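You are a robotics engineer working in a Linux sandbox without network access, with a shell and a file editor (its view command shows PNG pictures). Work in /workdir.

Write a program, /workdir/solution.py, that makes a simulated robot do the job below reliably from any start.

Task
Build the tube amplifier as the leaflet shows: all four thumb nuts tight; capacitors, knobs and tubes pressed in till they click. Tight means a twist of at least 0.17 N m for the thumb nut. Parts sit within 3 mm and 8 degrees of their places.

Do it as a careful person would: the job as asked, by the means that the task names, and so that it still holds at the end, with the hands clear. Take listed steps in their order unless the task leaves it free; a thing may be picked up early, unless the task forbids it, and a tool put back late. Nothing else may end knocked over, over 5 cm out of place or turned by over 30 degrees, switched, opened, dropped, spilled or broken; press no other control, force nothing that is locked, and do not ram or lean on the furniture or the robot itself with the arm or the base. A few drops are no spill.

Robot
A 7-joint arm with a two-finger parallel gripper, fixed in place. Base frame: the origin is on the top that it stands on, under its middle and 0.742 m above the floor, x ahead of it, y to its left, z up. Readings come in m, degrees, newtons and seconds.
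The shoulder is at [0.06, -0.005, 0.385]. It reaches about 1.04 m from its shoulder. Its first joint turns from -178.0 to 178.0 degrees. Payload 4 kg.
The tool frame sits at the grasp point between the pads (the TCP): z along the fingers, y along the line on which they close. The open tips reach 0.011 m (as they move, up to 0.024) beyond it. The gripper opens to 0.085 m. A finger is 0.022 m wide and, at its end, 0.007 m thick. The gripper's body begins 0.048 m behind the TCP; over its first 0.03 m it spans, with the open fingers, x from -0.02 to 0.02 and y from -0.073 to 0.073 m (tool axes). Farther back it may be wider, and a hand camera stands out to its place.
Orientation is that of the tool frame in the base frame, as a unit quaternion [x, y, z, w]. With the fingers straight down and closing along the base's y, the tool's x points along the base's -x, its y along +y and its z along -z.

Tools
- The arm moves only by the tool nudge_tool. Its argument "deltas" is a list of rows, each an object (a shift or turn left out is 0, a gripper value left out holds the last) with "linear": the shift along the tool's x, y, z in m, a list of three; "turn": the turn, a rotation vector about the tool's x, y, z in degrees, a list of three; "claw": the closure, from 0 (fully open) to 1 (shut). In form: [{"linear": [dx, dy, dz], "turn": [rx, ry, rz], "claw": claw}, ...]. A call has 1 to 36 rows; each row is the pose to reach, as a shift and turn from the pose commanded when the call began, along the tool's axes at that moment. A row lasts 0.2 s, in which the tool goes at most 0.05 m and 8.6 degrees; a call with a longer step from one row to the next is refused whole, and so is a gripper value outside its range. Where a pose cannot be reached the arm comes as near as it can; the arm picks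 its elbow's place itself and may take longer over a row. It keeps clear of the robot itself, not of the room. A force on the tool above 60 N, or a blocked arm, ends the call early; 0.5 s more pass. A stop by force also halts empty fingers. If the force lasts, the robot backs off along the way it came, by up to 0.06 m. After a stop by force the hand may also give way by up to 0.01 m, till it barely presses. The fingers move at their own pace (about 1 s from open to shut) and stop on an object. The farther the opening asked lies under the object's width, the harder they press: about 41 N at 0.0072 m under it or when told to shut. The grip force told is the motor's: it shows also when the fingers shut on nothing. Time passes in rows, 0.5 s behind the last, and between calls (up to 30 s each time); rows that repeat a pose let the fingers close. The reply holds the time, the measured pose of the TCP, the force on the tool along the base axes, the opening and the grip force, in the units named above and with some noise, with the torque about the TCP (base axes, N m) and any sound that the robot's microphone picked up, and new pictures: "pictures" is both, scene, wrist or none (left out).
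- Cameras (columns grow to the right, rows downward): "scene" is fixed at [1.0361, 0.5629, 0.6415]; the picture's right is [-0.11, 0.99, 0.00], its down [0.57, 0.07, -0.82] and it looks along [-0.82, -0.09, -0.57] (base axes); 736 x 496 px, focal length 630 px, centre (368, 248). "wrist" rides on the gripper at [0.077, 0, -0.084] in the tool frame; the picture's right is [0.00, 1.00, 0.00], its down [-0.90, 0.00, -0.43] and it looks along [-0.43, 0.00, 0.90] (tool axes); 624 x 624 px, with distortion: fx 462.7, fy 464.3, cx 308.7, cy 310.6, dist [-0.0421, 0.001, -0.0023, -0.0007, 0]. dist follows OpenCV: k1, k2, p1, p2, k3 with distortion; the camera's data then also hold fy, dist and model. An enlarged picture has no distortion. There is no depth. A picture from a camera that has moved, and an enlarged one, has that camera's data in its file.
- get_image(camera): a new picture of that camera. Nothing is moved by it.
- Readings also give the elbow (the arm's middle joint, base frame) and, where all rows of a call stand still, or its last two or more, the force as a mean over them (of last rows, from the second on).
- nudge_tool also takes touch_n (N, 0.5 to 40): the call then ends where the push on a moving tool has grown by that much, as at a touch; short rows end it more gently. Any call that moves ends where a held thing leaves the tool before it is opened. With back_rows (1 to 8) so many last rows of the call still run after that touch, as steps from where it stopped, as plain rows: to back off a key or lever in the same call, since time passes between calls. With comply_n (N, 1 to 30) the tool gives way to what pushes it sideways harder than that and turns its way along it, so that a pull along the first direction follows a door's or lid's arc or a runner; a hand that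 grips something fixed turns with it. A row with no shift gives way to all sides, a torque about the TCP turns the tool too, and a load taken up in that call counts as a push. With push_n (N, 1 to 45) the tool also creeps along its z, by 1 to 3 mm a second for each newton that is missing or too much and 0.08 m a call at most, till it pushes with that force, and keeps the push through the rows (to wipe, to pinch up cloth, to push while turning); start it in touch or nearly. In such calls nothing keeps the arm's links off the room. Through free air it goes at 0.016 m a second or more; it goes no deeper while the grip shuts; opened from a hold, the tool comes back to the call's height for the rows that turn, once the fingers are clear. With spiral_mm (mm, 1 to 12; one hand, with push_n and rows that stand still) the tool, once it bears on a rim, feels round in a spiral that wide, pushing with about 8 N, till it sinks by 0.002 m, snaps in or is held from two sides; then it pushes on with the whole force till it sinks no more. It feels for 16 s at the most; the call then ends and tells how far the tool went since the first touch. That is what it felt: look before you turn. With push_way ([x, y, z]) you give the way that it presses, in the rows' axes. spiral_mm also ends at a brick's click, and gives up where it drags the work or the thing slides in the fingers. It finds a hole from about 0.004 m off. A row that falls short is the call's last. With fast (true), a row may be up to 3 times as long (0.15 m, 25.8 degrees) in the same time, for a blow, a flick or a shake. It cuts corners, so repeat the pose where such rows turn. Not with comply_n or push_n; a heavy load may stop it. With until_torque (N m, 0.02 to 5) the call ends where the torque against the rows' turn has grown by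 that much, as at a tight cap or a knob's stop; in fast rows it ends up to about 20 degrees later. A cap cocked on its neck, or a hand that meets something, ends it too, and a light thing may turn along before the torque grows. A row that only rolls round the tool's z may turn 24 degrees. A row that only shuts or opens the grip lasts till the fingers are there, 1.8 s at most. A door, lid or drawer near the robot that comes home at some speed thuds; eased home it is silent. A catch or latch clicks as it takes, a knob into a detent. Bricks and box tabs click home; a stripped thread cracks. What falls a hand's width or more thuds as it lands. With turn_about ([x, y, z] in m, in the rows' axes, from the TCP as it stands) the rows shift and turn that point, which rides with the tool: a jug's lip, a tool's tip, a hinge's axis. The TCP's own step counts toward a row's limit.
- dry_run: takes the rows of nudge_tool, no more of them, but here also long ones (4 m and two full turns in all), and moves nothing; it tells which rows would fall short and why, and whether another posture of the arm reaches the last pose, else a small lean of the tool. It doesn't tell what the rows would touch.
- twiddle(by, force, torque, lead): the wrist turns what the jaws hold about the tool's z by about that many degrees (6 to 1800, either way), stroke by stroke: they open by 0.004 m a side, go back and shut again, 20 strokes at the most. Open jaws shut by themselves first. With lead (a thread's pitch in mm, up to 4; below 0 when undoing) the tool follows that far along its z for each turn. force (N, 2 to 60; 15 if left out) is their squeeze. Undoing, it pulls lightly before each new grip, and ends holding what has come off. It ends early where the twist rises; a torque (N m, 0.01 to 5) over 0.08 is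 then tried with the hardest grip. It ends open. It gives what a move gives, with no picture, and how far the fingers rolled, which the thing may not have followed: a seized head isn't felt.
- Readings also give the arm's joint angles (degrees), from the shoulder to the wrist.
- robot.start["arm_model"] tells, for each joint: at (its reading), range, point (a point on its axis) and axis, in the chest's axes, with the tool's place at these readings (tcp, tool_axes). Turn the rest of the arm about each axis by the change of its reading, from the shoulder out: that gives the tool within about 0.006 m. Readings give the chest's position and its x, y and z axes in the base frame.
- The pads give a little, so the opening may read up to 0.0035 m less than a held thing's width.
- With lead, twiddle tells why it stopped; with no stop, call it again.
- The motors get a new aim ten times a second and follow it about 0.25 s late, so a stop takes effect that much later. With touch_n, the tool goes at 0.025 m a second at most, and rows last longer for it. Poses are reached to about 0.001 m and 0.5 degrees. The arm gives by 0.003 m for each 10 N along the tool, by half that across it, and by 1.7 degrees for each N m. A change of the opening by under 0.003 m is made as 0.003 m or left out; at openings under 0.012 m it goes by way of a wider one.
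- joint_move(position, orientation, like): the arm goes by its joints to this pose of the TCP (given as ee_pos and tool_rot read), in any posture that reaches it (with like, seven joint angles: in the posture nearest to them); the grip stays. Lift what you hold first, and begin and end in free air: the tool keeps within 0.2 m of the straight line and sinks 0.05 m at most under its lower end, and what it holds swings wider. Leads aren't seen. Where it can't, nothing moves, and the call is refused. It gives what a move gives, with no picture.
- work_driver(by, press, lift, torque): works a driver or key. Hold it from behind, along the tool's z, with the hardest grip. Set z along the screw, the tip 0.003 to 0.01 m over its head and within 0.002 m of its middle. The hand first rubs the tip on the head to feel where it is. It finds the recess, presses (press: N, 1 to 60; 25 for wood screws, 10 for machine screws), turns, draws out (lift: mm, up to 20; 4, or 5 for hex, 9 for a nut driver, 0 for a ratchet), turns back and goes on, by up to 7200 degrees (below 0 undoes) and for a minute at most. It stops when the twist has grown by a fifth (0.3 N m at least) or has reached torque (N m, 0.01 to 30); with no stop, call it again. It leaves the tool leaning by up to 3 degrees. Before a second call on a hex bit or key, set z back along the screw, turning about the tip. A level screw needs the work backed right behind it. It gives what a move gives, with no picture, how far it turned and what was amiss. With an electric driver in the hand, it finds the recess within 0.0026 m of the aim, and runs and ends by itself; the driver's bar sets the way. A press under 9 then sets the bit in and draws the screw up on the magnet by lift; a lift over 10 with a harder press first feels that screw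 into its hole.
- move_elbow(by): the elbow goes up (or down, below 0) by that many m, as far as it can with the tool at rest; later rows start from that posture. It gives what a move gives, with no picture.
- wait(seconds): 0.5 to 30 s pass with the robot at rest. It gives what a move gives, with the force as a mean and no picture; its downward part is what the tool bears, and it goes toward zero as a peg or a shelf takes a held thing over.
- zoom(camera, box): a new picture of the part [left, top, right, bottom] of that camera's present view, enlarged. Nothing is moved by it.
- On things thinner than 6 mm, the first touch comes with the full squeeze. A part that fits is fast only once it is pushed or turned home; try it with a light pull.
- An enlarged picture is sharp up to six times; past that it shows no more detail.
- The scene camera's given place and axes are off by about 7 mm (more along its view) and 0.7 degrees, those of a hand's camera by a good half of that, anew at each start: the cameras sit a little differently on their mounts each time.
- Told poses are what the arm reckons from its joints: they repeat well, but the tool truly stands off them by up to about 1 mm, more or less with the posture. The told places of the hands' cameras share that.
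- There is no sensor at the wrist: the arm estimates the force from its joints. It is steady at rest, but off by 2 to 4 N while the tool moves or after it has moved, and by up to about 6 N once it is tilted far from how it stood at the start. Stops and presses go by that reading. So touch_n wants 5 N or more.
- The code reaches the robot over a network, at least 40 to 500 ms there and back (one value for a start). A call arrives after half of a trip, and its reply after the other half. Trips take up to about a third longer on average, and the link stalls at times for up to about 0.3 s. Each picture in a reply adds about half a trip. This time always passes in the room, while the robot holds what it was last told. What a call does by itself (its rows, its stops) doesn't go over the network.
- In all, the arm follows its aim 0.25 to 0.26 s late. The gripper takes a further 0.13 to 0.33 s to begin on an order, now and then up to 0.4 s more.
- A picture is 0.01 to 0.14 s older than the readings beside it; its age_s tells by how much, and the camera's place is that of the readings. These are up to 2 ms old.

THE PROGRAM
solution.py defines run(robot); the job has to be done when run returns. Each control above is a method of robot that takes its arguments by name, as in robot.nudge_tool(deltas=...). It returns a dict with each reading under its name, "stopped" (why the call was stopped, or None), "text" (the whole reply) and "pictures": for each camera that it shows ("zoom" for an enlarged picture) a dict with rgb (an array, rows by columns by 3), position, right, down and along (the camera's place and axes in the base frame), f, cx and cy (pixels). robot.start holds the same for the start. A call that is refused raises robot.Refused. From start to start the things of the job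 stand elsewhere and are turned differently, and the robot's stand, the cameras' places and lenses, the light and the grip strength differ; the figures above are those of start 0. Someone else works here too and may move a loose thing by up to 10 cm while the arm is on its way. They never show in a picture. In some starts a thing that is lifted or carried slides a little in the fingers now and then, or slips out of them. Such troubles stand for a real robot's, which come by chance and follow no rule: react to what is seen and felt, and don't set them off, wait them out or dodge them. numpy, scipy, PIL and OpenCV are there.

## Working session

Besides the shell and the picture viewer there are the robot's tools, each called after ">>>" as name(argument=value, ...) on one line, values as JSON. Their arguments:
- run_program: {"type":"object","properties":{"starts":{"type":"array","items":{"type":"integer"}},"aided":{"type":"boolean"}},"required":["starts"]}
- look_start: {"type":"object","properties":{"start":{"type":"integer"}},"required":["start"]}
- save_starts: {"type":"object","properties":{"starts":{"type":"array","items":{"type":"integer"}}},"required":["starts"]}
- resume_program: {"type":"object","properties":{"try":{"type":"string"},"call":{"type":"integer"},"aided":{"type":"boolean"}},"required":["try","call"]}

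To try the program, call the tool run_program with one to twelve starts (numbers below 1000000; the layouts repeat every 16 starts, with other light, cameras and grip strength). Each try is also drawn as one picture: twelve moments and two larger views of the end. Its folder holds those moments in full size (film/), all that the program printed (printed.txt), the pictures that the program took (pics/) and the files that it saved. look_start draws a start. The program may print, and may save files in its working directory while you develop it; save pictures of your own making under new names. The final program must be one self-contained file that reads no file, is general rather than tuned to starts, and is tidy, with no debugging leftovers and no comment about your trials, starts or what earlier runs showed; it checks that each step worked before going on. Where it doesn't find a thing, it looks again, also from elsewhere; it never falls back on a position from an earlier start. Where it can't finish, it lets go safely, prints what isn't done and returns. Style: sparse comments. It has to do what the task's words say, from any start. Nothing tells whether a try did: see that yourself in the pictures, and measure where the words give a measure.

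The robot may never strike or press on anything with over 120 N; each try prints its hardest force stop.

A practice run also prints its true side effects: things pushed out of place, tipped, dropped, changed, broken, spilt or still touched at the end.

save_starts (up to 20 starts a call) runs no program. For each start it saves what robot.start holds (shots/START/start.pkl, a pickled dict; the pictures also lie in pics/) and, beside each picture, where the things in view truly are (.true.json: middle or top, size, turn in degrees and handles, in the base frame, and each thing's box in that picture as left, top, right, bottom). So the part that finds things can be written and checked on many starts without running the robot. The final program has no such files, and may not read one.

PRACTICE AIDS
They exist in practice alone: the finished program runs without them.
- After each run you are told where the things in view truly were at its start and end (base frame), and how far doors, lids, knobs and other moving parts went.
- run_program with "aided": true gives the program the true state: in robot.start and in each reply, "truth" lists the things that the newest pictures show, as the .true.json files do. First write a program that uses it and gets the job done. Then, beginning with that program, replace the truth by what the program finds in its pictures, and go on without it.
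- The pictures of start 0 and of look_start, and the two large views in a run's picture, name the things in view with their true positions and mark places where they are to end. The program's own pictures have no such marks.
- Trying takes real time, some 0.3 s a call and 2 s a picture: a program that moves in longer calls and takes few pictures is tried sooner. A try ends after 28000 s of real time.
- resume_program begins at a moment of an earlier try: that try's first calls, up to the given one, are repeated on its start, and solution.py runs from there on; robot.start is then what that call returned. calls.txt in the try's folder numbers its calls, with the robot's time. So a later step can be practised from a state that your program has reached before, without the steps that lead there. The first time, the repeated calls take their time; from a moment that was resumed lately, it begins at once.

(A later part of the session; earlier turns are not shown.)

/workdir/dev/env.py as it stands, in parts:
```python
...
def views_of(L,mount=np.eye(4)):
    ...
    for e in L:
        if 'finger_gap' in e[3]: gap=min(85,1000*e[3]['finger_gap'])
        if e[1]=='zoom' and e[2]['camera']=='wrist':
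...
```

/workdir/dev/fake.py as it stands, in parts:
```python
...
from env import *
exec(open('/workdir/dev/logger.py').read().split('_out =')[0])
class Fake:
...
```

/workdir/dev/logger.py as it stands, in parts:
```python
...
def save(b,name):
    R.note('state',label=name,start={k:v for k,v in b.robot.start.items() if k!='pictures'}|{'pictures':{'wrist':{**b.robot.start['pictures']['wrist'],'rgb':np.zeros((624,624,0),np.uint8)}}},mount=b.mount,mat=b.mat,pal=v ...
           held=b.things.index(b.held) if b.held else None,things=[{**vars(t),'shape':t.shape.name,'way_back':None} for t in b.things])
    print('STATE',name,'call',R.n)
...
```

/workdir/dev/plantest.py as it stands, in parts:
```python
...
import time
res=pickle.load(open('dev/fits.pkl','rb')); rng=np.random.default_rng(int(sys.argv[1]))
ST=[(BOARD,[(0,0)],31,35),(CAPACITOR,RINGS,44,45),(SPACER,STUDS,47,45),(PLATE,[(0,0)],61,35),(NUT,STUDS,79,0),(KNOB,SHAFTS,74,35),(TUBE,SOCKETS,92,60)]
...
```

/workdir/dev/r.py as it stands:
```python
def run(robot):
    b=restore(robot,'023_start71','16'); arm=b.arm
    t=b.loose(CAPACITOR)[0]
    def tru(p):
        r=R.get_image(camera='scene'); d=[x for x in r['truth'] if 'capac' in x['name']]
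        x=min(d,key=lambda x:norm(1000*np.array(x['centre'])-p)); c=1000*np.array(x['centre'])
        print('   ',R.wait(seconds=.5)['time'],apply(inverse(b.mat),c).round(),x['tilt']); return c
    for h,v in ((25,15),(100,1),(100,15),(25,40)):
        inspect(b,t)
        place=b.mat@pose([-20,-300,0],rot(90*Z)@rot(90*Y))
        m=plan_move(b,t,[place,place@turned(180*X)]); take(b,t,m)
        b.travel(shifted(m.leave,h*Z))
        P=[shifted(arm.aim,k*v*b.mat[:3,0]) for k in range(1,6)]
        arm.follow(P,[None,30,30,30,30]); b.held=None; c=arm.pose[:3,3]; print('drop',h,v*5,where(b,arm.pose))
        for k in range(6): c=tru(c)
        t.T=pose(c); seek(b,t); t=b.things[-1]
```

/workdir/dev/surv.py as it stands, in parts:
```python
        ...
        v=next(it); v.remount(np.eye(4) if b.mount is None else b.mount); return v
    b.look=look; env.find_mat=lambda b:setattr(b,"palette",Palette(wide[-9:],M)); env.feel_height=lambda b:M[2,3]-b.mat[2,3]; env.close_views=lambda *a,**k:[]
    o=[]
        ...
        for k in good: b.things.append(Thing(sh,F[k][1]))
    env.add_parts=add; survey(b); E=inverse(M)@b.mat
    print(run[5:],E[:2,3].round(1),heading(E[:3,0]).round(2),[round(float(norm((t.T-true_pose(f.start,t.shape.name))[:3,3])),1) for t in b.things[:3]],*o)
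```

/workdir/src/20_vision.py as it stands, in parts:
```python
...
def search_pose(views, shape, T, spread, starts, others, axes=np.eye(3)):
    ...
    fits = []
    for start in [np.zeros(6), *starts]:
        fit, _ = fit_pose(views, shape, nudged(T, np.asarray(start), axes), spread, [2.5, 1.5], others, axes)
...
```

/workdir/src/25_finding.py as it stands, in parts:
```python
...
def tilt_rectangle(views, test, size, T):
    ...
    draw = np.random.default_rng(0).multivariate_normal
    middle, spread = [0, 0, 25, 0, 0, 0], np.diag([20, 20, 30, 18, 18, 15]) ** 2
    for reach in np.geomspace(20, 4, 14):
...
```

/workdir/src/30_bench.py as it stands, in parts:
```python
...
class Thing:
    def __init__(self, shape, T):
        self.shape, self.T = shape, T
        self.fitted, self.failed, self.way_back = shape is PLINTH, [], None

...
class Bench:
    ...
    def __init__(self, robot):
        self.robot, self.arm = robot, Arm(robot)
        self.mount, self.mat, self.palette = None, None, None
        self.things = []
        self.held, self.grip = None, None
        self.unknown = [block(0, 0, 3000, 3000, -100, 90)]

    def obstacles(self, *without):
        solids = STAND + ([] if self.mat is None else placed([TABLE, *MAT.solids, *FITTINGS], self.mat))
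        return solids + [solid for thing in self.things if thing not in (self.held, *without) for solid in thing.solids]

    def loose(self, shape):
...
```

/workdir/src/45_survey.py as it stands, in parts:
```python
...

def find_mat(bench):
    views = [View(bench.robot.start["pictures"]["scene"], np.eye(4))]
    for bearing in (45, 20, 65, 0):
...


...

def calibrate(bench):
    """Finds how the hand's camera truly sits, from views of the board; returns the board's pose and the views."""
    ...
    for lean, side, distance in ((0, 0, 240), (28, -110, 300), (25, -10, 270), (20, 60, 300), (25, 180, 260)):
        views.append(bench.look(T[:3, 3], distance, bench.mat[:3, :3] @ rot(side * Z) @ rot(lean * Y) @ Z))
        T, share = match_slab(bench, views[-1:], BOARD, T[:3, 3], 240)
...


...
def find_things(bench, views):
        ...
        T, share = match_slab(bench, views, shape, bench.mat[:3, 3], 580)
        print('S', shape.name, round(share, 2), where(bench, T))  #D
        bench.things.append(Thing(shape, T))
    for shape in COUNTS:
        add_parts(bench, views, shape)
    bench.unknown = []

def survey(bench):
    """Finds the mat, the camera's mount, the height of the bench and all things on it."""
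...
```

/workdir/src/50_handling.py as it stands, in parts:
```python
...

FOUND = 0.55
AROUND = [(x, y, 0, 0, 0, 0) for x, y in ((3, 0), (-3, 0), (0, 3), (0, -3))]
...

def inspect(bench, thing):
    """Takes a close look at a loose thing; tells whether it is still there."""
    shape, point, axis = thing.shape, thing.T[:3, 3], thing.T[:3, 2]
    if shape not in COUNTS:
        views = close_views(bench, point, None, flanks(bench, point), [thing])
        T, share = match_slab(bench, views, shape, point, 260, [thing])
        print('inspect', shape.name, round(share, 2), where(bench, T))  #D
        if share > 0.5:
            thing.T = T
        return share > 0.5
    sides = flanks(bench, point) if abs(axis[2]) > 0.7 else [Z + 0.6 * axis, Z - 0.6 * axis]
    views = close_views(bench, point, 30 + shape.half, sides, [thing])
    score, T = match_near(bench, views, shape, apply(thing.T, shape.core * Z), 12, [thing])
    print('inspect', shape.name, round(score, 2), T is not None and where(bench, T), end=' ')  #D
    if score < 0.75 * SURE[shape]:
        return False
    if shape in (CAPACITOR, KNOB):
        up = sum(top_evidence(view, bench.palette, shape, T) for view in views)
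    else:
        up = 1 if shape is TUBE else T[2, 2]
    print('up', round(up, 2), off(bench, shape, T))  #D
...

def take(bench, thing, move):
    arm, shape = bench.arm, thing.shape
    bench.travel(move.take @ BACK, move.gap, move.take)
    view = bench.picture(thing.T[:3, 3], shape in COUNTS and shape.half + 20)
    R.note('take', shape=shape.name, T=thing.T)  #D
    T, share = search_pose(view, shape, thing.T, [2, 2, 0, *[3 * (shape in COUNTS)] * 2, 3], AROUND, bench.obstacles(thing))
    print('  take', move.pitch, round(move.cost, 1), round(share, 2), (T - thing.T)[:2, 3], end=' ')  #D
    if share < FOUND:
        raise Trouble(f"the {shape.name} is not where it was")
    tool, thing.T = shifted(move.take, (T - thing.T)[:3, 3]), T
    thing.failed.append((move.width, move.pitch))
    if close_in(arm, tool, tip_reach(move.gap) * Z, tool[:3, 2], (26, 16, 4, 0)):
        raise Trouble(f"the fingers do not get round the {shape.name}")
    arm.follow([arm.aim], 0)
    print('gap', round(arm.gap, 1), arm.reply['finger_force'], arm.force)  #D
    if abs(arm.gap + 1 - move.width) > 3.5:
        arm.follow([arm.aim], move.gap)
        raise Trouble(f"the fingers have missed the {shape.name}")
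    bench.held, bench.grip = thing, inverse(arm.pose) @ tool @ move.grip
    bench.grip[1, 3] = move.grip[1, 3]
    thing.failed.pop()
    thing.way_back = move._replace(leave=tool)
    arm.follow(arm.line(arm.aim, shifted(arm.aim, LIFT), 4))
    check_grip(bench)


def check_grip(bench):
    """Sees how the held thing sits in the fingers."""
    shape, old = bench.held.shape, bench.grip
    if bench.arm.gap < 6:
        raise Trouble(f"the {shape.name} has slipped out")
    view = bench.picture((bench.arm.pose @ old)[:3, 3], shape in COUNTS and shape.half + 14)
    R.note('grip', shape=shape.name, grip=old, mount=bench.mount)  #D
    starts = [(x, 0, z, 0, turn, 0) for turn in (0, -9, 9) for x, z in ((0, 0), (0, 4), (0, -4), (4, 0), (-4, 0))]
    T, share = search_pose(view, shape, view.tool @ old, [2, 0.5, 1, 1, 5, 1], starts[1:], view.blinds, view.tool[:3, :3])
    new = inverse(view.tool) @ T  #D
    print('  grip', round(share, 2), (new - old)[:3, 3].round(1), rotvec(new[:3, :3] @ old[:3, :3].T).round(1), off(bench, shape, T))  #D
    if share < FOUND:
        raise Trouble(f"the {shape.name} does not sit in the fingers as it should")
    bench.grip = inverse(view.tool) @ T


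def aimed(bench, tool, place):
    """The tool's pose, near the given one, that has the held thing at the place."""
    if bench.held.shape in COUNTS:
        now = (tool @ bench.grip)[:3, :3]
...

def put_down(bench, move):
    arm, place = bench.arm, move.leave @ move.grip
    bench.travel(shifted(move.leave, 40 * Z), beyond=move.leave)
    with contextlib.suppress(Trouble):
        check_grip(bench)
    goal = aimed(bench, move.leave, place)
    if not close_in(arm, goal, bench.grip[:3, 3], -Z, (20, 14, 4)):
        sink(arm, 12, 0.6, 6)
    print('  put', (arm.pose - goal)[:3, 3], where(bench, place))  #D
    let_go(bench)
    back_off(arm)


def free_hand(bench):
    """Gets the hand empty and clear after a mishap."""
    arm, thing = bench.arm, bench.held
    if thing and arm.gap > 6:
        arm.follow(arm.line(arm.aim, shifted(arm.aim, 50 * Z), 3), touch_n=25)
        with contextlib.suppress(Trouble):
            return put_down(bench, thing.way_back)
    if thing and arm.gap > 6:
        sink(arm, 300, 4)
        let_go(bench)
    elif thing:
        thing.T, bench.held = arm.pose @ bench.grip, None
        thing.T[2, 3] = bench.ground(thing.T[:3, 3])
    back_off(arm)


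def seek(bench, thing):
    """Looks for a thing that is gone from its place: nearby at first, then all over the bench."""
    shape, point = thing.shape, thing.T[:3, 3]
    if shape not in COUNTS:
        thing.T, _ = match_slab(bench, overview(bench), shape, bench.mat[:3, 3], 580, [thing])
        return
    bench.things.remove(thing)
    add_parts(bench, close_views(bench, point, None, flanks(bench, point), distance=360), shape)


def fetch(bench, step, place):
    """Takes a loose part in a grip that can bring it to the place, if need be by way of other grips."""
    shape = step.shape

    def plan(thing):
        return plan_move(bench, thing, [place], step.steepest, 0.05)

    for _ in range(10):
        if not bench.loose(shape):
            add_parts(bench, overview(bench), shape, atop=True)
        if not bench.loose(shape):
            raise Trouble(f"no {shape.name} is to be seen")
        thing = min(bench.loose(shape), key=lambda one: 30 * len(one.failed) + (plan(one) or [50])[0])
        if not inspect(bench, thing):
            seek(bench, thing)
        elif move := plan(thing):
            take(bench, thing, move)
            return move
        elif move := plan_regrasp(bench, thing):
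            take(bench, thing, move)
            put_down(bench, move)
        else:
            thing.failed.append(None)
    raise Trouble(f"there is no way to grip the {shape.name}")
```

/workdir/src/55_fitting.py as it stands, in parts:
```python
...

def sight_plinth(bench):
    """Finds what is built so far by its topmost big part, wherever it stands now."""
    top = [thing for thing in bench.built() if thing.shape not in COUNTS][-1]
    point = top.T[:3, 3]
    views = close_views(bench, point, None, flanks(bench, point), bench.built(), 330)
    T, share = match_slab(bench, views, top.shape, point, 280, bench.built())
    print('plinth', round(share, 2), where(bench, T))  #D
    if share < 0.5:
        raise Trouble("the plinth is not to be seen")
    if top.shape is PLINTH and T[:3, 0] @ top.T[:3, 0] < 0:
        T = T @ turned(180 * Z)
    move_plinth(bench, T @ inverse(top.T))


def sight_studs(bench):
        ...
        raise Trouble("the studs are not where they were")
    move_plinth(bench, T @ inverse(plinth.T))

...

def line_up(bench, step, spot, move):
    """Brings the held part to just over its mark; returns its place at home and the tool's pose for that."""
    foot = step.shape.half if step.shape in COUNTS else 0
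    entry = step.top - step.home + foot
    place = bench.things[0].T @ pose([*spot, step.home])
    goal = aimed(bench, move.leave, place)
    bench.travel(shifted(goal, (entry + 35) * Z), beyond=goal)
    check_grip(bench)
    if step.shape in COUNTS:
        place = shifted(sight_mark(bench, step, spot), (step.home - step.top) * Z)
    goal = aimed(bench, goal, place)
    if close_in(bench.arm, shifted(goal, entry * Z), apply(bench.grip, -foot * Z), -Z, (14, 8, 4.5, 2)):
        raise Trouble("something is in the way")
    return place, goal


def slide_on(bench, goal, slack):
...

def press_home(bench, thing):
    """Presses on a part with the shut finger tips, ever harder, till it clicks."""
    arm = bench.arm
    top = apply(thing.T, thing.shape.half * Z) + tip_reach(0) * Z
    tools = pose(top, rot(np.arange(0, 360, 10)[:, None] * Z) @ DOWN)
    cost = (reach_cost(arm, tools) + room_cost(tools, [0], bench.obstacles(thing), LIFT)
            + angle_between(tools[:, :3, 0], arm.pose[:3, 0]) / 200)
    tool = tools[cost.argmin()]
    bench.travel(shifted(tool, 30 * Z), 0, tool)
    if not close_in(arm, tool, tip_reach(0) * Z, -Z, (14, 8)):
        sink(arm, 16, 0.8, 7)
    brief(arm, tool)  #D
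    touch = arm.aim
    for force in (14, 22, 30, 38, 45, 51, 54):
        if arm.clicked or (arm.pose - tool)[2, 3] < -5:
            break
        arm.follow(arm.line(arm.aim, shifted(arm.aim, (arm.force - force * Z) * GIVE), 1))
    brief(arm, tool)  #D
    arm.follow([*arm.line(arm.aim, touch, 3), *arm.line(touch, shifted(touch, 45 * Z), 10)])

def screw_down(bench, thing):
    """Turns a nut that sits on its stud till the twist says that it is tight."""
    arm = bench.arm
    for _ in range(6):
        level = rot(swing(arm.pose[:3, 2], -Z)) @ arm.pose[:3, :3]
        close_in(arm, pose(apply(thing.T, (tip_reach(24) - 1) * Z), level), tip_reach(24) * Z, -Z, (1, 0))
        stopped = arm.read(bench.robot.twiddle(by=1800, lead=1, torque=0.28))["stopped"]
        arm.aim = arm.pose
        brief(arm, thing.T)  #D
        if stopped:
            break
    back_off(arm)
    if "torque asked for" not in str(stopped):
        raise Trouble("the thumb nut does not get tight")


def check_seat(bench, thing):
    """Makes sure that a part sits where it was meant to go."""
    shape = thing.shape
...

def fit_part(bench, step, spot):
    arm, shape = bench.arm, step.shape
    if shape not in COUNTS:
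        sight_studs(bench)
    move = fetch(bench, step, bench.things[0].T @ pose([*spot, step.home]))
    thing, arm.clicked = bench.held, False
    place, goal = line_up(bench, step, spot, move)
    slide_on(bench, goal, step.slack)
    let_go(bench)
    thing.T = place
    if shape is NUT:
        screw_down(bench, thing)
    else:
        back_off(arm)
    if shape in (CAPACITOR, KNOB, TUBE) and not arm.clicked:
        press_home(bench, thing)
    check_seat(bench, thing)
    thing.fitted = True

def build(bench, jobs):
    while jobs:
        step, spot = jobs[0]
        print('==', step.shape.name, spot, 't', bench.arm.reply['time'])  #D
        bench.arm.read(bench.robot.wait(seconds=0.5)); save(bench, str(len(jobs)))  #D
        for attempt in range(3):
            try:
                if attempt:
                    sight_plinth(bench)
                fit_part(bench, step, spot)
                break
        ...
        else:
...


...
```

```bash
cd /workdir; cat > dev/e.py <<'EOF'
exec(open('dev/ed.py').read())
sub('50','FOUND = 0.55','FOUND = 0.58')
put('50','''
def inspect(bench, thing):
    """Takes a close look at a loose thing; tells whether it is still there."""
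    shape, point, axis = thing.shape, thing.T[:3, 3], thing.T[:3, 2]
    if shape not in COUNTS:
        return spot_slab(bench, thing, close_views(bench, point, None, flanks(bench, point), [thing]), 260)
    sides = flanks(bench, point) if abs(axis[2]) > 0.7 else [Z + 0.6 * axis, Z - 0.6 * axis]
    views = close_views(bench, point, 30 + shape.half, sides, [thing])
    score, T = match_near(bench, views, shape, apply(thing.T, shape.core * Z), 12, [thing])
    print('inspect', shape.name, round(score, 2), T is not None and where(bench, T), end=' ')  #D
    if score < 0.65 * SURE[shape]:
        return False
    if shape in (CAPACITOR, KNOB):
        up = sum(top_evidence(view, bench.palette, shape, T) for view in views)
    else:
        up = 1 if shape is TUBE else T[2, 2]
    print('up', round(up, 2), off(bench, shape, T))  #D
    thing.T = T if up > 0 else T @ turned(180 * X)
    return True
''')
sub('50','def inspect(','''def spot_slab(bench, thing, views, half):
    """Finds the board or the plate in the views, flat on the mat or else at any tilt; tells whether it did."""
    point = np.r_[thing.T[:2, 3], bench.mat[2, 3]]
    T, share = match_slab(bench, views, thing.shape, point, half, [thing])
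    if share < 0.85:
        T, share = max((T, share + 0.05), match_slab(bench, views, thing.shape, point + 20 * Z, half, [thing], True),
                       key=lambda fit: fit[1])
    print('inspect', thing.shape.name, round(share, 2), where(bench, T))  #D
    if share > 0.6:
        thing.T = T
    return share > 0.6


def inspect(''')
sub('25','[0, 0, 25, 0, 0, 0]','np.zeros(6)')
put('50','''
def take(bench, thing, move):
    arm, shape = bench.arm, thing.shape
    small = shape in COUNTS
    thing.failed.append((move.width, move.pitch))
    bench.travel(move.take @ BACK, move.gap, move.take)
    view = bench.picture(thing.T[:3, 3], small and shape.half + 20)
    R.note('take', shape=shape.name, T=thing.T)  #D
    T, share = search_pose([view], shape, thing.T, [2, 2, not small, 3 * small, 3 * small, 3], AROUND, bench.obstacles(thing))
    print('  take', move.pitch, round(move.cost, 1), round(share, 2), (T - thing.T)[:2, 3], end=' ')  #D
    if share < FOUND:
        raise Trouble(f"the {shape.name} is not where it was")
    tool, thing.T = shifted(move.take, (T - thing.T)[:3, 3]), T
    if close_in(arm, tool, tip_reach(move.gap) * Z, tool[:3, 2], (26, 16, 4, 0)):
        raise Trouble(f"the fingers do not get round the {shape.name}")
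    arm.follow([arm.aim], 0)
    print('gap', round(arm.gap, 1), arm.reply['finger_force'], arm.force)  #D
    if abs(arm.gap + 1 - move.width) > 3.5:
        arm.follow([arm.aim], move.gap)
        raise Trouble(f"the fingers have missed the {shape.name}")
    bench.held, bench.grip = thing, inverse(arm.pose) @ tool @ move.grip
    bench.grip[1, 3] = move.grip[1, 3]
    if small or thing.rest is None or not bench.on_plinth(thing):
        thing.rest = tool @ move.grip
    if arm.follow(arm.line(arm.aim, shifted(arm.aim, LIFT), 4), touch_n=12 if small else 20):
        raise Trouble(f"the {shape.name} does not come up")
    if check_grip(bench) > 5:
        raise Trouble(f"the {shape.name} slides in the fingers")
''')
put('50','''
def check_grip(bench):
    """Sees how the held thing sits in the fingers; returns how far it has slid."""
    arm, shape, old = bench.arm, bench.held.shape, bench.grip
    if arm.gap < 6:
        raise Trouble(f"the {shape.name} has slipped out")
    view = bench.picture((arm.pose @ old)[:3, 3], shape in COUNTS and shape.half + 16)
    R.note('grip', shape=shape.name, grip=old, mount=bench.mount)  #D
    down = -unit(view.tool[2, :3] * [1, 0, 1])
    starts = [np.r_[far * rot(side * Y) @ down, turn * Y] for side, turn in ((0, 0), (-40, 0), (40, 0), (0, -12), (0, 12))
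              for far in (4, 8, 12, 16, 0.1, -4) if turn or far != 0.1]
    T, share = search_pose([view], shape, view.tool @ old, [2, 0.5, 1.5, 1, 5, 1], starts, view.blinds, view.tool[:3, :3])
    new = inverse(view.tool) @ T  #D
    print('  grip', round(share, 2), (new - old)[:3, 3].round(1), rotvec(new[:3, :3] @ old[:3, :3].T).round(1), off(bench, shape, T))  #D
    if share < FOUND:
        raise Trouble(f"the {shape.name} does not sit in the fingers as it should")
    bench.grip = inverse(view.tool) @ T
    return norm((bench.grip - old)[:3, 3])
''')
sub('50','''for far in (4, 8, 12, 16, 0.1, -4) if turn or far != 0.1]''','''for far in (4, 8, 12, 16, 0, -4) if far or turn]''')
put('50','''
def put_down(bench, move):
    arm, place = bench.arm, move.leave @ move.grip
    bench.travel(shifted(move.leave, 40 * Z), beyond=move.leave)
    with contextlib.suppress(Trouble):
        check_grip(bench)
    goal = aimed(bench, move.leave, place)
    if not close_in(arm, goal, bench.grip[:3, 3], -Z, (20, 14, 4)):
        sink(arm, 12, 0.6, 6)
    print('  put', (arm.pose - goal)[:3, 3], where(bench, place))  #D
    bench.held.failed.pop()
    let_go(bench)
    back_off(arm)
''')
put('50','''
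def free_hand(bench):
    """Gets the hand empty and clear after a mishap; what it still holds goes back to where it came from."""
    arm, thing = bench.arm, bench.held
    if thing and arm.gap > 6:
        back = thing.rest @ inverse(bench.grip)
        if norm((back - arm.pose)[:2, 3]) > 20:
            arm.follow(arm.line(arm.aim, shifted(arm.aim, 50 * Z), 3), touch_n=25)
            with contextlib.suppress(Trouble):
                bench.travel(shifted(back, 45 * Z), beyond=back)
    if thing and arm.gap > 6:
        sink(arm, arm.pose[2, 3] - bench.mat[2, 3] + 10, 2, 7)
        let_go(bench)
    elif thing:
        thing.T, bench.held = arm.pose @ bench.grip, None
        thing.T[2, 3] = bench.ground(thing.T[:3, 3]) + 10
    back_off(arm)
''')
put('50','''
def seek(bench, thing):
    """Looks for a thing that is gone from its place: nearby at first, then all over the bench."""
    shape, point = thing.shape, thing.T[:3, 3]
    out = unit((point - bench.arm.shoulder) * [1, 1, 0])
    if shape in COUNTS:
        bench.things.remove(thing)
    known, views = len(bench.things), []
    for sides in (flanks(bench, point), [Z + 0.35 * out, Z - 0.45 * out], None):
        views += close_views(bench, point, None, sides, [thing], 360) if sides else overview(bench)
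        R.note('seek', count=len(views), point=point, shape=shape.name); save(bench, f'seek{R.n}')  #D
        if shape in COUNTS:
            add_parts(bench, views, shape, atop=True)
        if len(bench.things) > known or shape not in COUNTS and spot_slab(bench, thing, views, 260 if sides else 580):
            break
    for found in bench.things[known:]:
        found.failed = thing.failed
''')
sub('50','def fetch(','''def shove(bench, thing, gap, tool, shift):
    """Pushes or rolls a part along with a finger tip."""
    arm = bench.arm
    bench.travel(shifted(tool, 3 * LIFT), gap, tool)
    touched = close_in(arm, tool, tip_reach(gap) * Z, -Z, (26, 12, 4, 0))
    stopped = arm.follow(arm.line(arm.aim, shifted(arm.aim, shift), 2), touch_n=14)
    print('PUSH', thing.shape.name, round(gap), touched, stopped, (arm.pose - tool)[:3, 3].round(1), shift.round(1), R.n)  #D
    arm.follow(arm.line(arm.aim, shifted(arm.aim, 3 * LIFT), 8))
    thing.T = shifted(thing.T, 0.6 * (arm.pose - tool)[:3, 3] * [1, 1, 0])


def fetch(''')
put('50','''
def fetch(bench, step, place):
    """Takes a loose part in a grip that can bring it to the place, if need be by way of other grips or a push."""
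    shape = step.shape

    def plan(thing):
        return plan_move(bench, thing, [place], step.steepest, 0.05)

    def bother(thing):
        return 12 * len(thing.failed) + (plan(thing) or [20])[0] - 100 * bench.on_plinth(thing)

    for _ in range(12):
        if not bench.loose(shape):
            add_parts(bench, overview(bench), shape, atop=True)
        loose = bench.loose(shape)
        if not loose:
            raise Trouble(f"no {shape.name} is to be seen")
        thing = min(loose, key=bother) if loose[1:] else loose[0]
        if not inspect(bench, thing):
            seek(bench, thing)
        elif move := plan(thing):
            take(bench, thing, move)
            return move
        elif shape not in COUNTS:
            break
        elif move := plan_regrasp(bench, thing):
            take(bench, thing, move)
            put_down(bench, move)
        else:
            thing.failed.append(None)
            if stroke := plan_shove(bench, thing):
                shove(bench, thing, *stroke)
    raise Trouble(f"there is no way to grip the {shape.name}")
''')
sub('30','self.fitted, self.failed, self.way_back','self.fitted, self.failed, self.rest')
sub('/workdir/dev/logger.py',",'way_back':None","")
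# ---- fitting
put('55','''
def sight_plinth(bench):
    """Finds what is built so far by its topmost big part, in case it has been moved."""
    top = [thing for thing in bench.built() if thing.shape not in COUNTS][-1]
    point = top.T[:3, 3]
    views = close_views(bench, point, None, flanks(bench, point), bench.built(), 330)
    T, share = match_slab(bench, views, top.shape, point, 280, bench.built())
    if top.shape is PLINTH and T[:3, 0] @ top.T[:3, 0] < 0:
        T = T @ turned(180 * Z)
    T, share = fit_pose(views, PLINTH, T @ inverse(top.T) @ bench.things[0].T, [3, 3, 0, 0, 0, 2], [5, 3, 2])
    print('plinth', round(share, 2), where(bench, T))  #D
    if share > 0.6 and norm(apply(T - bench.things[0].T, PLINTH.skin)).max() > 2:
        move_plinth(bench, T)
''')
put('55','''
def move_plinth(bench, T):
    change = T @ inverse(bench.things[0].T)
    for thing in bench.built():
        thing.T = change @ thing.T
''')
sub('55','move_plinth(bench, T @ inverse(plinth.T))','move_plinth(bench, T)')
put('55','''
def sight_mark(bench, step, spots):
    """Looks past the held part at a stud, ring, shaft or socket; returns how far off it is from where it was."""
    arm, start = bench.arm, bench.arm.aim
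    blinds = hand_blinds(arm.gap) + placed(step.shape.solids, bench.grip)
    asides = [0 * X] + [far * rot(side * Z) @ X for far in (12, 25, 45) for side in range(0, 360, 45)]
    stops = shifted(start, np.array(asides))
    free = (clearance(stops, bench.body(), bench.obstacles()) > 10) & (strain(arm.posture(stops)) < 100)

    def shown(option):
        tool, T = option
        points = apply(inverse(tool) @ T, step.mark.skin)
        framed = angle_between(points[0] - LENS[:3, 3], LENS[:3, 2]) < 33
        return min(np.mean(~hidden(points, LENS[:3, 3], blinds)), 0.5) * framed - norm((tool - start)[:3, 3]) / 200

    marks = [bench.things[0].T @ pose([*spot, step.top]) for spot in spots]
    stop, expected = max(itertools.product([start, *stops[free]], marks), key=shown)
    bench.glide([stop])
    view = bench.picture(expected[:3, 3], 22)
    R.note('mark', shape=step.mark.name, T=expected, mount=bench.mount)  #D
    bench.glide([start])
    T, share = search_pose([view], step.mark, expected, [2, 2, 0, 0, 0, 0], AROUND, placed(blinds, view.tool))
    print('  mark', round(share, 2), (T - expected)[:2, 3], norm((stop - start)[:3, 3]).round(), round(shown((stop, expected)), 2))  #D
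    if share < FOUND:
        raise Trouble(f"the {step.mark.name} is not where it was")
    return (T - expected)[:3, 3]
''')
put('55','''
def line_up(bench, step, spot, move):
    """Brings the held part to just over its mark; returns its place at home and the tool's pose for that."""
    small = step.shape in COUNTS
    foot = step.shape.half if small else 0
    entry = step.top - step.home + foot
    place = bench.things[0].T @ pose([*spot, step.home])
    goal = aimed(bench, move.leave, place)
    bench.travel(shifted(goal, (entry + 35) * Z), beyond=goal)
    check_grip(bench)
    place = shifted(place, small * sight_mark(bench, step, [spot] if small else STUDS))
    goal = aimed(bench, goal, place)
    if close_in(bench.arm, shifted(goal, entry * Z), apply(bench.grip, -foot * Z), -Z, (14, 8, 4.5, 2)):
        raise Trouble("something is in the way")
    return place, goal
''')
drop('55','def check_seat')
sub('55','def fit_part(','''def sits(bench, thing, place, slack):
    """Looks whether a part stands straight at its place, at most slack too high."""
    shape, point = thing.shape, place[:3, 3]
    views = close_views(bench, point, shape.half + 15 if shape in COUNTS else None, flanks(bench, point), [thing], 220)
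    R.note('after', shape=shape.name, T=place)  #D
    starts = [(0, 0, rise, 0, 0, 0) for rise in (3, 6)]
    T, share = search_pose(views, shape, place, [1, 1, 3, 2, 2, 1], starts, bench.obstacles(thing))
    off_by, tilt = T[:3, 3] - point, angle_between(T[:3, 2], Z)
    print('  seat', round(share, 2), off_by.round(1), tilt.round(1), 'home', off(bench, shape, place))  #D
    return share > 0.5 and norm(off_by[:2]) < 3.5 and abs(off_by[2]) < slack and tilt < (7 if shape in COUNTS else 1.5)


def bring(bench, step, spot):
    """Takes a loose part to the spot and lets go of it as deep as it goes without force."""
    if step.shape not in COUNTS and not bench.on_plinth(bench.loose(step.shape)[0]):
        sight_studs(bench)
    move = fetch(bench, step, bench.things[0].T @ pose([*spot, step.home]))
    thing, bench.arm.clicked = bench.held, False
    place, goal = line_up(bench, step, spot, move)
    slide_on(bench, goal, step.slack)
    let_go(bench)
    back_off(bench.arm)
    thing.T = place
    return thing


def fit_part(''')
put('55','''
def fit_part(bench, step, spot):
    shape, place = step.shape, bench.things[0].T @ pose([*spot, step.home])
    near = [thing for thing in bench.loose(shape) if norm((thing.T - place)[:2, 3]) < 5]
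    if near and sits(bench, near[0], place, step.slack + 1):
        thing = near[0]
        thing.T = place
    else:
        thing = bring(bench, step, spot)
    if shape is NUT:
        screw_down(bench, thing)
    elif shape in (CAPACITOR, KNOB, TUBE) and not bench.arm.clicked:
        press_home(bench, thing)
    if not sits(bench, thing, thing.T, 2.5):
        raise Trouble(f"the {shape.name} does not sit as it should")
    thing.fitted = True
''')
sub('55','def press_home(','''def hover(bench, thing, point, gap, roll_cost=0.0):
    """Brings the upright hand over a point of a part, rolled to where it has room; returns its pose at the point."""
    arm = bench.arm
    tools = pose(point, rot(np.arange(0, 360, 10)[:, None] * Z) @ DOWN)
    cost = (reach_cost(arm, tools) + room_cost(tools, [gap], bench.obstacles(thing), LIFT)
            + angle_between(tools[:, :3, 0], arm.pose[:3, 0]) / 200)
    tool = tools[cost.argmin()]
    bench.travel(shifted(tool, 30 * Z), gap, tool)
    return tool


def press_home(''')
sub('55',', roll_cost=0.0','')
put('55','''
def press_home(bench, thing):
    """Presses on a part with the shut finger tips, ever harder, till it clicks."""
    arm = bench.arm
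    tool = hover(bench, thing, apply(thing.T, (thing.shape.half + tip_reach(0)) * Z), 0)
    if not close_in(arm, tool, tip_reach(0) * Z, -Z, (14, 8)):
        sink(arm, 16, 0.8, 7)
    brief(arm, tool)  #D
    touch = arm.aim
    for force in (14, 22, 30, 38, 45, 51, 54):
        if arm.clicked or (arm.pose - tool)[2, 3] < -5:
            break
        arm.follow(arm.line(arm.aim, shifted(arm.aim, (arm.force - force * Z) * GIVE), 1))
    brief(arm, tool)  #D
    arm.follow([*arm.line(arm.aim, touch, 3), *arm.line(touch, shifted(touch, 45 * Z), 10)])
    if not arm.clicked:
        raise Trouble(f"the {thing.shape.name} does not click")
''')
put('55','''
def screw_down(bench, thing):
    """Turns a nut that sits on its stud till the twist says that it is tight."""
    arm = bench.arm
    point = hover(bench, thing, apply(thing.T, (tip_reach(24) - 1) * Z), 33)[:3, 3]
    for _ in range(6):
        level = pose(point, rot(swing(arm.pose[:3, 2], -Z)) @ arm.pose[:3, :3])
        if close_in(arm, level, tip_reach(24) * Z, -Z, (14, 1, 0) if arm.pose[2, 3] > point[2] + 14 else (1, 0)):
            raise Trouble("the fingers do not get round the thumb nut")
        stopped = arm.read(bench.robot.twiddle(by=1800, lead=1, torque=0.28))["stopped"]
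        arm.aim = arm.pose
        brief(arm, thing.T)  #D
        if stopped:
            break
    back_off(arm)
    if "torque asked for" not in str(stopped):
        raise Trouble("the thumb nut does not get tight")
''')
put('55','''
def build(bench, jobs):
    """Does the jobs in their order and strikes them off; gives up after six mishaps with one of them."""
    mishaps, astray = 0, None
    while jobs and mishaps < 6:
        step, spot = jobs[0]
        print('==', step.shape.name, spot, 't', bench.arm.reply['time'])  #D
        bench.arm.read(bench.robot.wait(seconds=0.5)); save(bench, str(len(jobs)) + 'abcdefg'[:mishaps])  #D
        try:
            if astray and not inspect(bench, astray):
                seek(bench, astray)
            if mishaps:
                sight_plinth(bench)
            fit_part(bench, step, spot)
            jobs.pop(0)
            mishaps, astray = 0, None
        except (Trouble, bench.robot.Refused) as trouble:
            print("TROUBLE", R.n, end=' ')  #D
            print(f"{step.shape.name}: {trouble}")
            mishaps, astray = mishaps + 1, bench.held
            free_hand(bench)
''')
put('55','''
def run(robot):
    bench = Bench(robot)
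    jobs = [(step, spot) for step in STEPS for spot in step.spots]
    for attempt in range(3):
        try:
            survey(bench, attempt)
        except Trouble as trouble:
            print(f"survey: {trouble}")
        else:
            build(bench, jobs)
            with contextlib.suppress(Trouble):
                bench.look(bench.things[0].T[:3, 3], 450)
            break
    print("Not done: " + ", ".join(step.shape.name for step, _ in jobs) if jobs else "The amplifier is built.")
''')
sub('45','def survey(bench):','def survey(bench, attempt):')
sub('45','''    find_mat(bench)
    board, board_views = calibrate(bench)''','''    bench.forget()
    find_mat(bench)
    board, board_views = calibrate(bench, 25 * attempt)''')
sub('45','def calibrate(bench):','def calibrate(bench, turn):')
sub('45','rot(side * Z) @ rot(lean * Y) @ Z))','rot((side + turn) * Z) @ rot(lean * Y) @ Z))')
sub('45','''        print('S', shape.name, round(share, 2), where(bench, T))  #D
''','''        print('S', shape.name, round(share, 2), where(bench, T))  #D
        if share < 0.4:
            raise Trouble(f"the {shape.name} is not to be seen")
''')
sub('30','''        self.mount, self.mat, self.palette = None, None, None
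        self.things = []
        self.held, self.grip = None, None
''','''        self.held, self.grip = None, None
        self.forget()

    def forget(self):
        self.mount, self.mat, self.palette = None, None, None
        self.things = []
''')
EOF
python3 dev/e.py; sed -i 's/env.find_mat=lambda b:setattr(b,"palette",Palette(wide\[-9:\],M));/env.find_mat=lambda b:vars(b).update(palette=Palette(wide[-9:],M),mat=M.copy());/; s/survey(b);/survey(b,0);/' dev/surv.py
cat > dev/kin.py <<'EOF'
# kinematic run of the whole build on random layouts:  kin.py seed0 seed1   (seed<16: the real layout)
from fake import *
import env,time,traceback
res=pickle.load(open('dev/fits.pkl','rb')); E=env; LOG=[]
E.R=R; R.n=0; E.where=where; E.off=lambda *a:''; E.brief=lambda *a:0; E.save=lambda *a:0
E.print=lambda *a,**k:LOG.append(' '.join(map(str,a)))
Fake.wait=lambda s,**k:s.r
def note(name,**k):
    if name=='noway': LOG.append(f"NOWAY {B.arm.joints.round()} -> {B.arm.posture(k['beyond']).round()} z {B.arm.aim[2,3]:.0f} {k['goal'][2,3]:.0f}"); pickle.dump((B.mat,[(t.shape.name,t.T) for t in B.things],B.held and B.things.index(B.held),B.grip,B.arm.joints,B.arm.aim,B.arm.gap,k,J),open(f'dev/noway{seed}.pkl','wb'))
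R.note=staticmethod(note)
class V0: pass
def picture(s,*a,**k):
    v=V0(); v.tool=s.arm.pose; v.blinds=[]; return v
Bench.picture=picture
E.search_pose=lambda views,shape,T,*a:(T,1.); E.sight_studs=lambda b:b.look(apply(b.things[0].T,50*Z),270,without=b.built()); E.sight_plinth=lambda b:0
E.spot_slab=lambda b,t,views,h:bool(views); E.top_evidence=lambda *a:1; E.seek=lambda *a:LOG.append('NOVIEW')
def match_near(b,views,sh,p,r,w):
    T=w[0].T
    if 25<angle_between(T[:3,2],Z)<35 and w[0].rest is not None: T=pose(np.r_[T[:2,3],b.ground(T[:3,3])+sh.half])
    return float(bool(views)),T
E.match_near=match_near
def slide(b,goal,slack): b.arm.follow(b.arm.line(b.arm.aim,goal))
E.slide_on=slide; E.sink=lambda arm,*a:arm.follow(arm.line(arm.aim,shifted(arm.aim,-4*Z)))
def press(b,t): hover(b,t,apply(t.T,(t.shape.half+24)*Z),0); b.arm.clicked=True
E.press_home=press; E.screw_down=lambda b,t:hover(b,t,apply(t.T,23*Z),33)
_take=E.take; _n=Fake.nudge_tool
def tk(b,t,m):
    b.robot.w=m.width
    if m.cost>12 or m.gap>m.width+11 and t.shape in COUNTS: LOG.append(f'HARD {t.shape.name[-4:]} c{m.cost:.0f} p{m.pitch} s{m.gap-m.width-10:.0f}')
    _take(b,t,m)
def nudge(s,deltas,**k):
    r=_n(s,deltas,**k)
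    if len(deltas)==1 and deltas[0].get('claw')==1: r['finger_gap']=s.w/1000
    return r
E.take=tk; Fake.nudge_tool=nudge
def parts(n):
    r=Fake(n); M=inverse(true_frame(r)); out=[]
    for t in r.start['truth']:
        if t['name'] in KIND:
            c=1000*np.array(t['centre']); k=[T2 for s,t2,ns,T2 in res if int(s)%16==n and norm((T2[:3,3]-c)[:2])<6 and t['tilt']]
            out.append((KIND[t['name']],apply(M,c),t['tilt'],(M@k[0])[:3,:3] if k else None))
    return M@true_pose(r.start,'plinth'),out
for seed in range(int(sys.argv[1]),int(sys.argv[2])):
    rng=np.random.default_rng(seed); I,J=(seed,seed) if seed<16 else rng.integers(0,16,2); del LOG[:]; t0=time.time()
    r=Fake(J); B=b=Bench(r); b.mat=M=true_frame(r); b.unknown=[]; P,ps=parts(I)
    if P[0,0]<0: P=P@turned(180*Z)
    b.things=[Thing(PLINTH,M@P),Thing(BOARD,M@pose([-260,60,0])),Thing(PLATE,M@pose([270,5,0]))]
    ps+=[(KNOB,np.array([x,-200,0]),0,'free') for x in (0,70)]
    for sh,c,tilt,Rm in ps:
        for k in range(300):
            move=isinstance(Rm,str) or seed>=16 and tilt in (0,90,92) and not(sh is TUBE and tilt==0) and not (sh is SPACER and c[1]>-80) and k<200
            Rr=rot(rng.uniform(0,360)*Z)@rot(tilt*Y) if move or Rm is None else Rm
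            T=M@pose(c+move*rng.normal(0,20,3),Rr)
            if move: T[2,3]=b.ground(T[:3,3])+sh.depth(T[:3,2])
            if clearance(T[None],as_spheres(sh.skin),b.obstacles())[0]>-1.6-k/100 or not move and Rm is not None: break
        b.things.append(Thing(sh,T))
    jobs=[(s,p) for s in STEPS for p in s.spots]
    try: build(b,jobs)
    except Exception: LOG.append('TROUBLE '+traceback.format_exc())
    txt='\n'.join(LOG); keep=[l for l in LOG if l.startswith(('NOWAY','HARD','NOVIEW')) or ': ' in l]
    print(seed,(int(I),int(J)),'left',len(jobs),[where(b,t.T) for t in b.loose(jobs[0][0].shape)] if jobs else '','puts',txt.count('  put '),'push',txt.count('PUSH'),'jm',txt.count('JOINTS'),'aside',sum(l.startswith('  mark') and float(l.split()[-2])>0 for l in LOG),min(float(l.split()[-1]) for l in LOG if l.startswith('  mark')),f'{time.time()-t0:.0f}s',' | '.join(dict.fromkeys(keep))[:700]); sys.stdout.flush()
EOF
export OMP_NUM_THREADS=1 OPENBLAS_NUM_THREADS=1; (timeout 560 python3 dev/kin.py 0 8 > dev/o1.txt 2>&1 & timeout 560 python3 dev/kin.py 8 16 > dev/o2.txt 2>&1; wait); cat dev/o1.txt dev/o2.txt
```

```text
0 (0, 0) left 1 ['[248.7 180.9 9.] t104 h159.4'] puts 5 push 0 jm 5 aside 0 0.5 396s tube: there is no way to grip the tube
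8 (8, 8) left 0 puts 5 push 0 jm 1 aside 0 0.5 38s 
9 (9, 9) left 0 puts 4 push 0 jm 5 aside 0 0.5 40s 
10 (10, 10) left 0 puts 3 push 0 jm 6 aside 1 0.44 40s 
11 (11, 11) left 0 puts 7 push 2 jm 3 aside 0 0.5 84s HARD tube c8 p135 s20
12 (12, 12) left 0 puts 5 push 0 jm 1 aside 0 0.5 46s 
13 (13, 13) left 0 puts 2 push 3 jm 2 aside 0 0.5 115s 
14 (14, 14) left 0 puts 3 push 0 jm 2 aside 0 0.5 37s 
15 (15, 15) left 15 ['[-240. 80. 9.] t90 h-159.6'] puts 2 push 0 jm 0 aside 0 0.5 21s NOWAY [55. 42. 8. 100. -18. 46. 36.] -> [85. 82. -29. 117. -74. -93. -8.] z 149 52 | capacitor: there is no free way | NOWAY [77. 29. 2. 130. 19. 15. 54.] -> [93. 74. -16. 120. -77. -73. -10.] z 151 56 | NOWAY [66. 40. 13. 107. -17. 33. 11.] -> [85. 82. -29. 117. -74. -93. -8.] z 142 52 | HARD itor c12 p35 s0 | HARD itor c14 p30 s0 | HARD itor c14 p35 s0 | HARD itor c16 p30 s0 | NOWAY [66. 40. 13. 107. -18. 33. 11.] -> [85. 82. -29. 117. -74. -93. -8.] z 142 52
```

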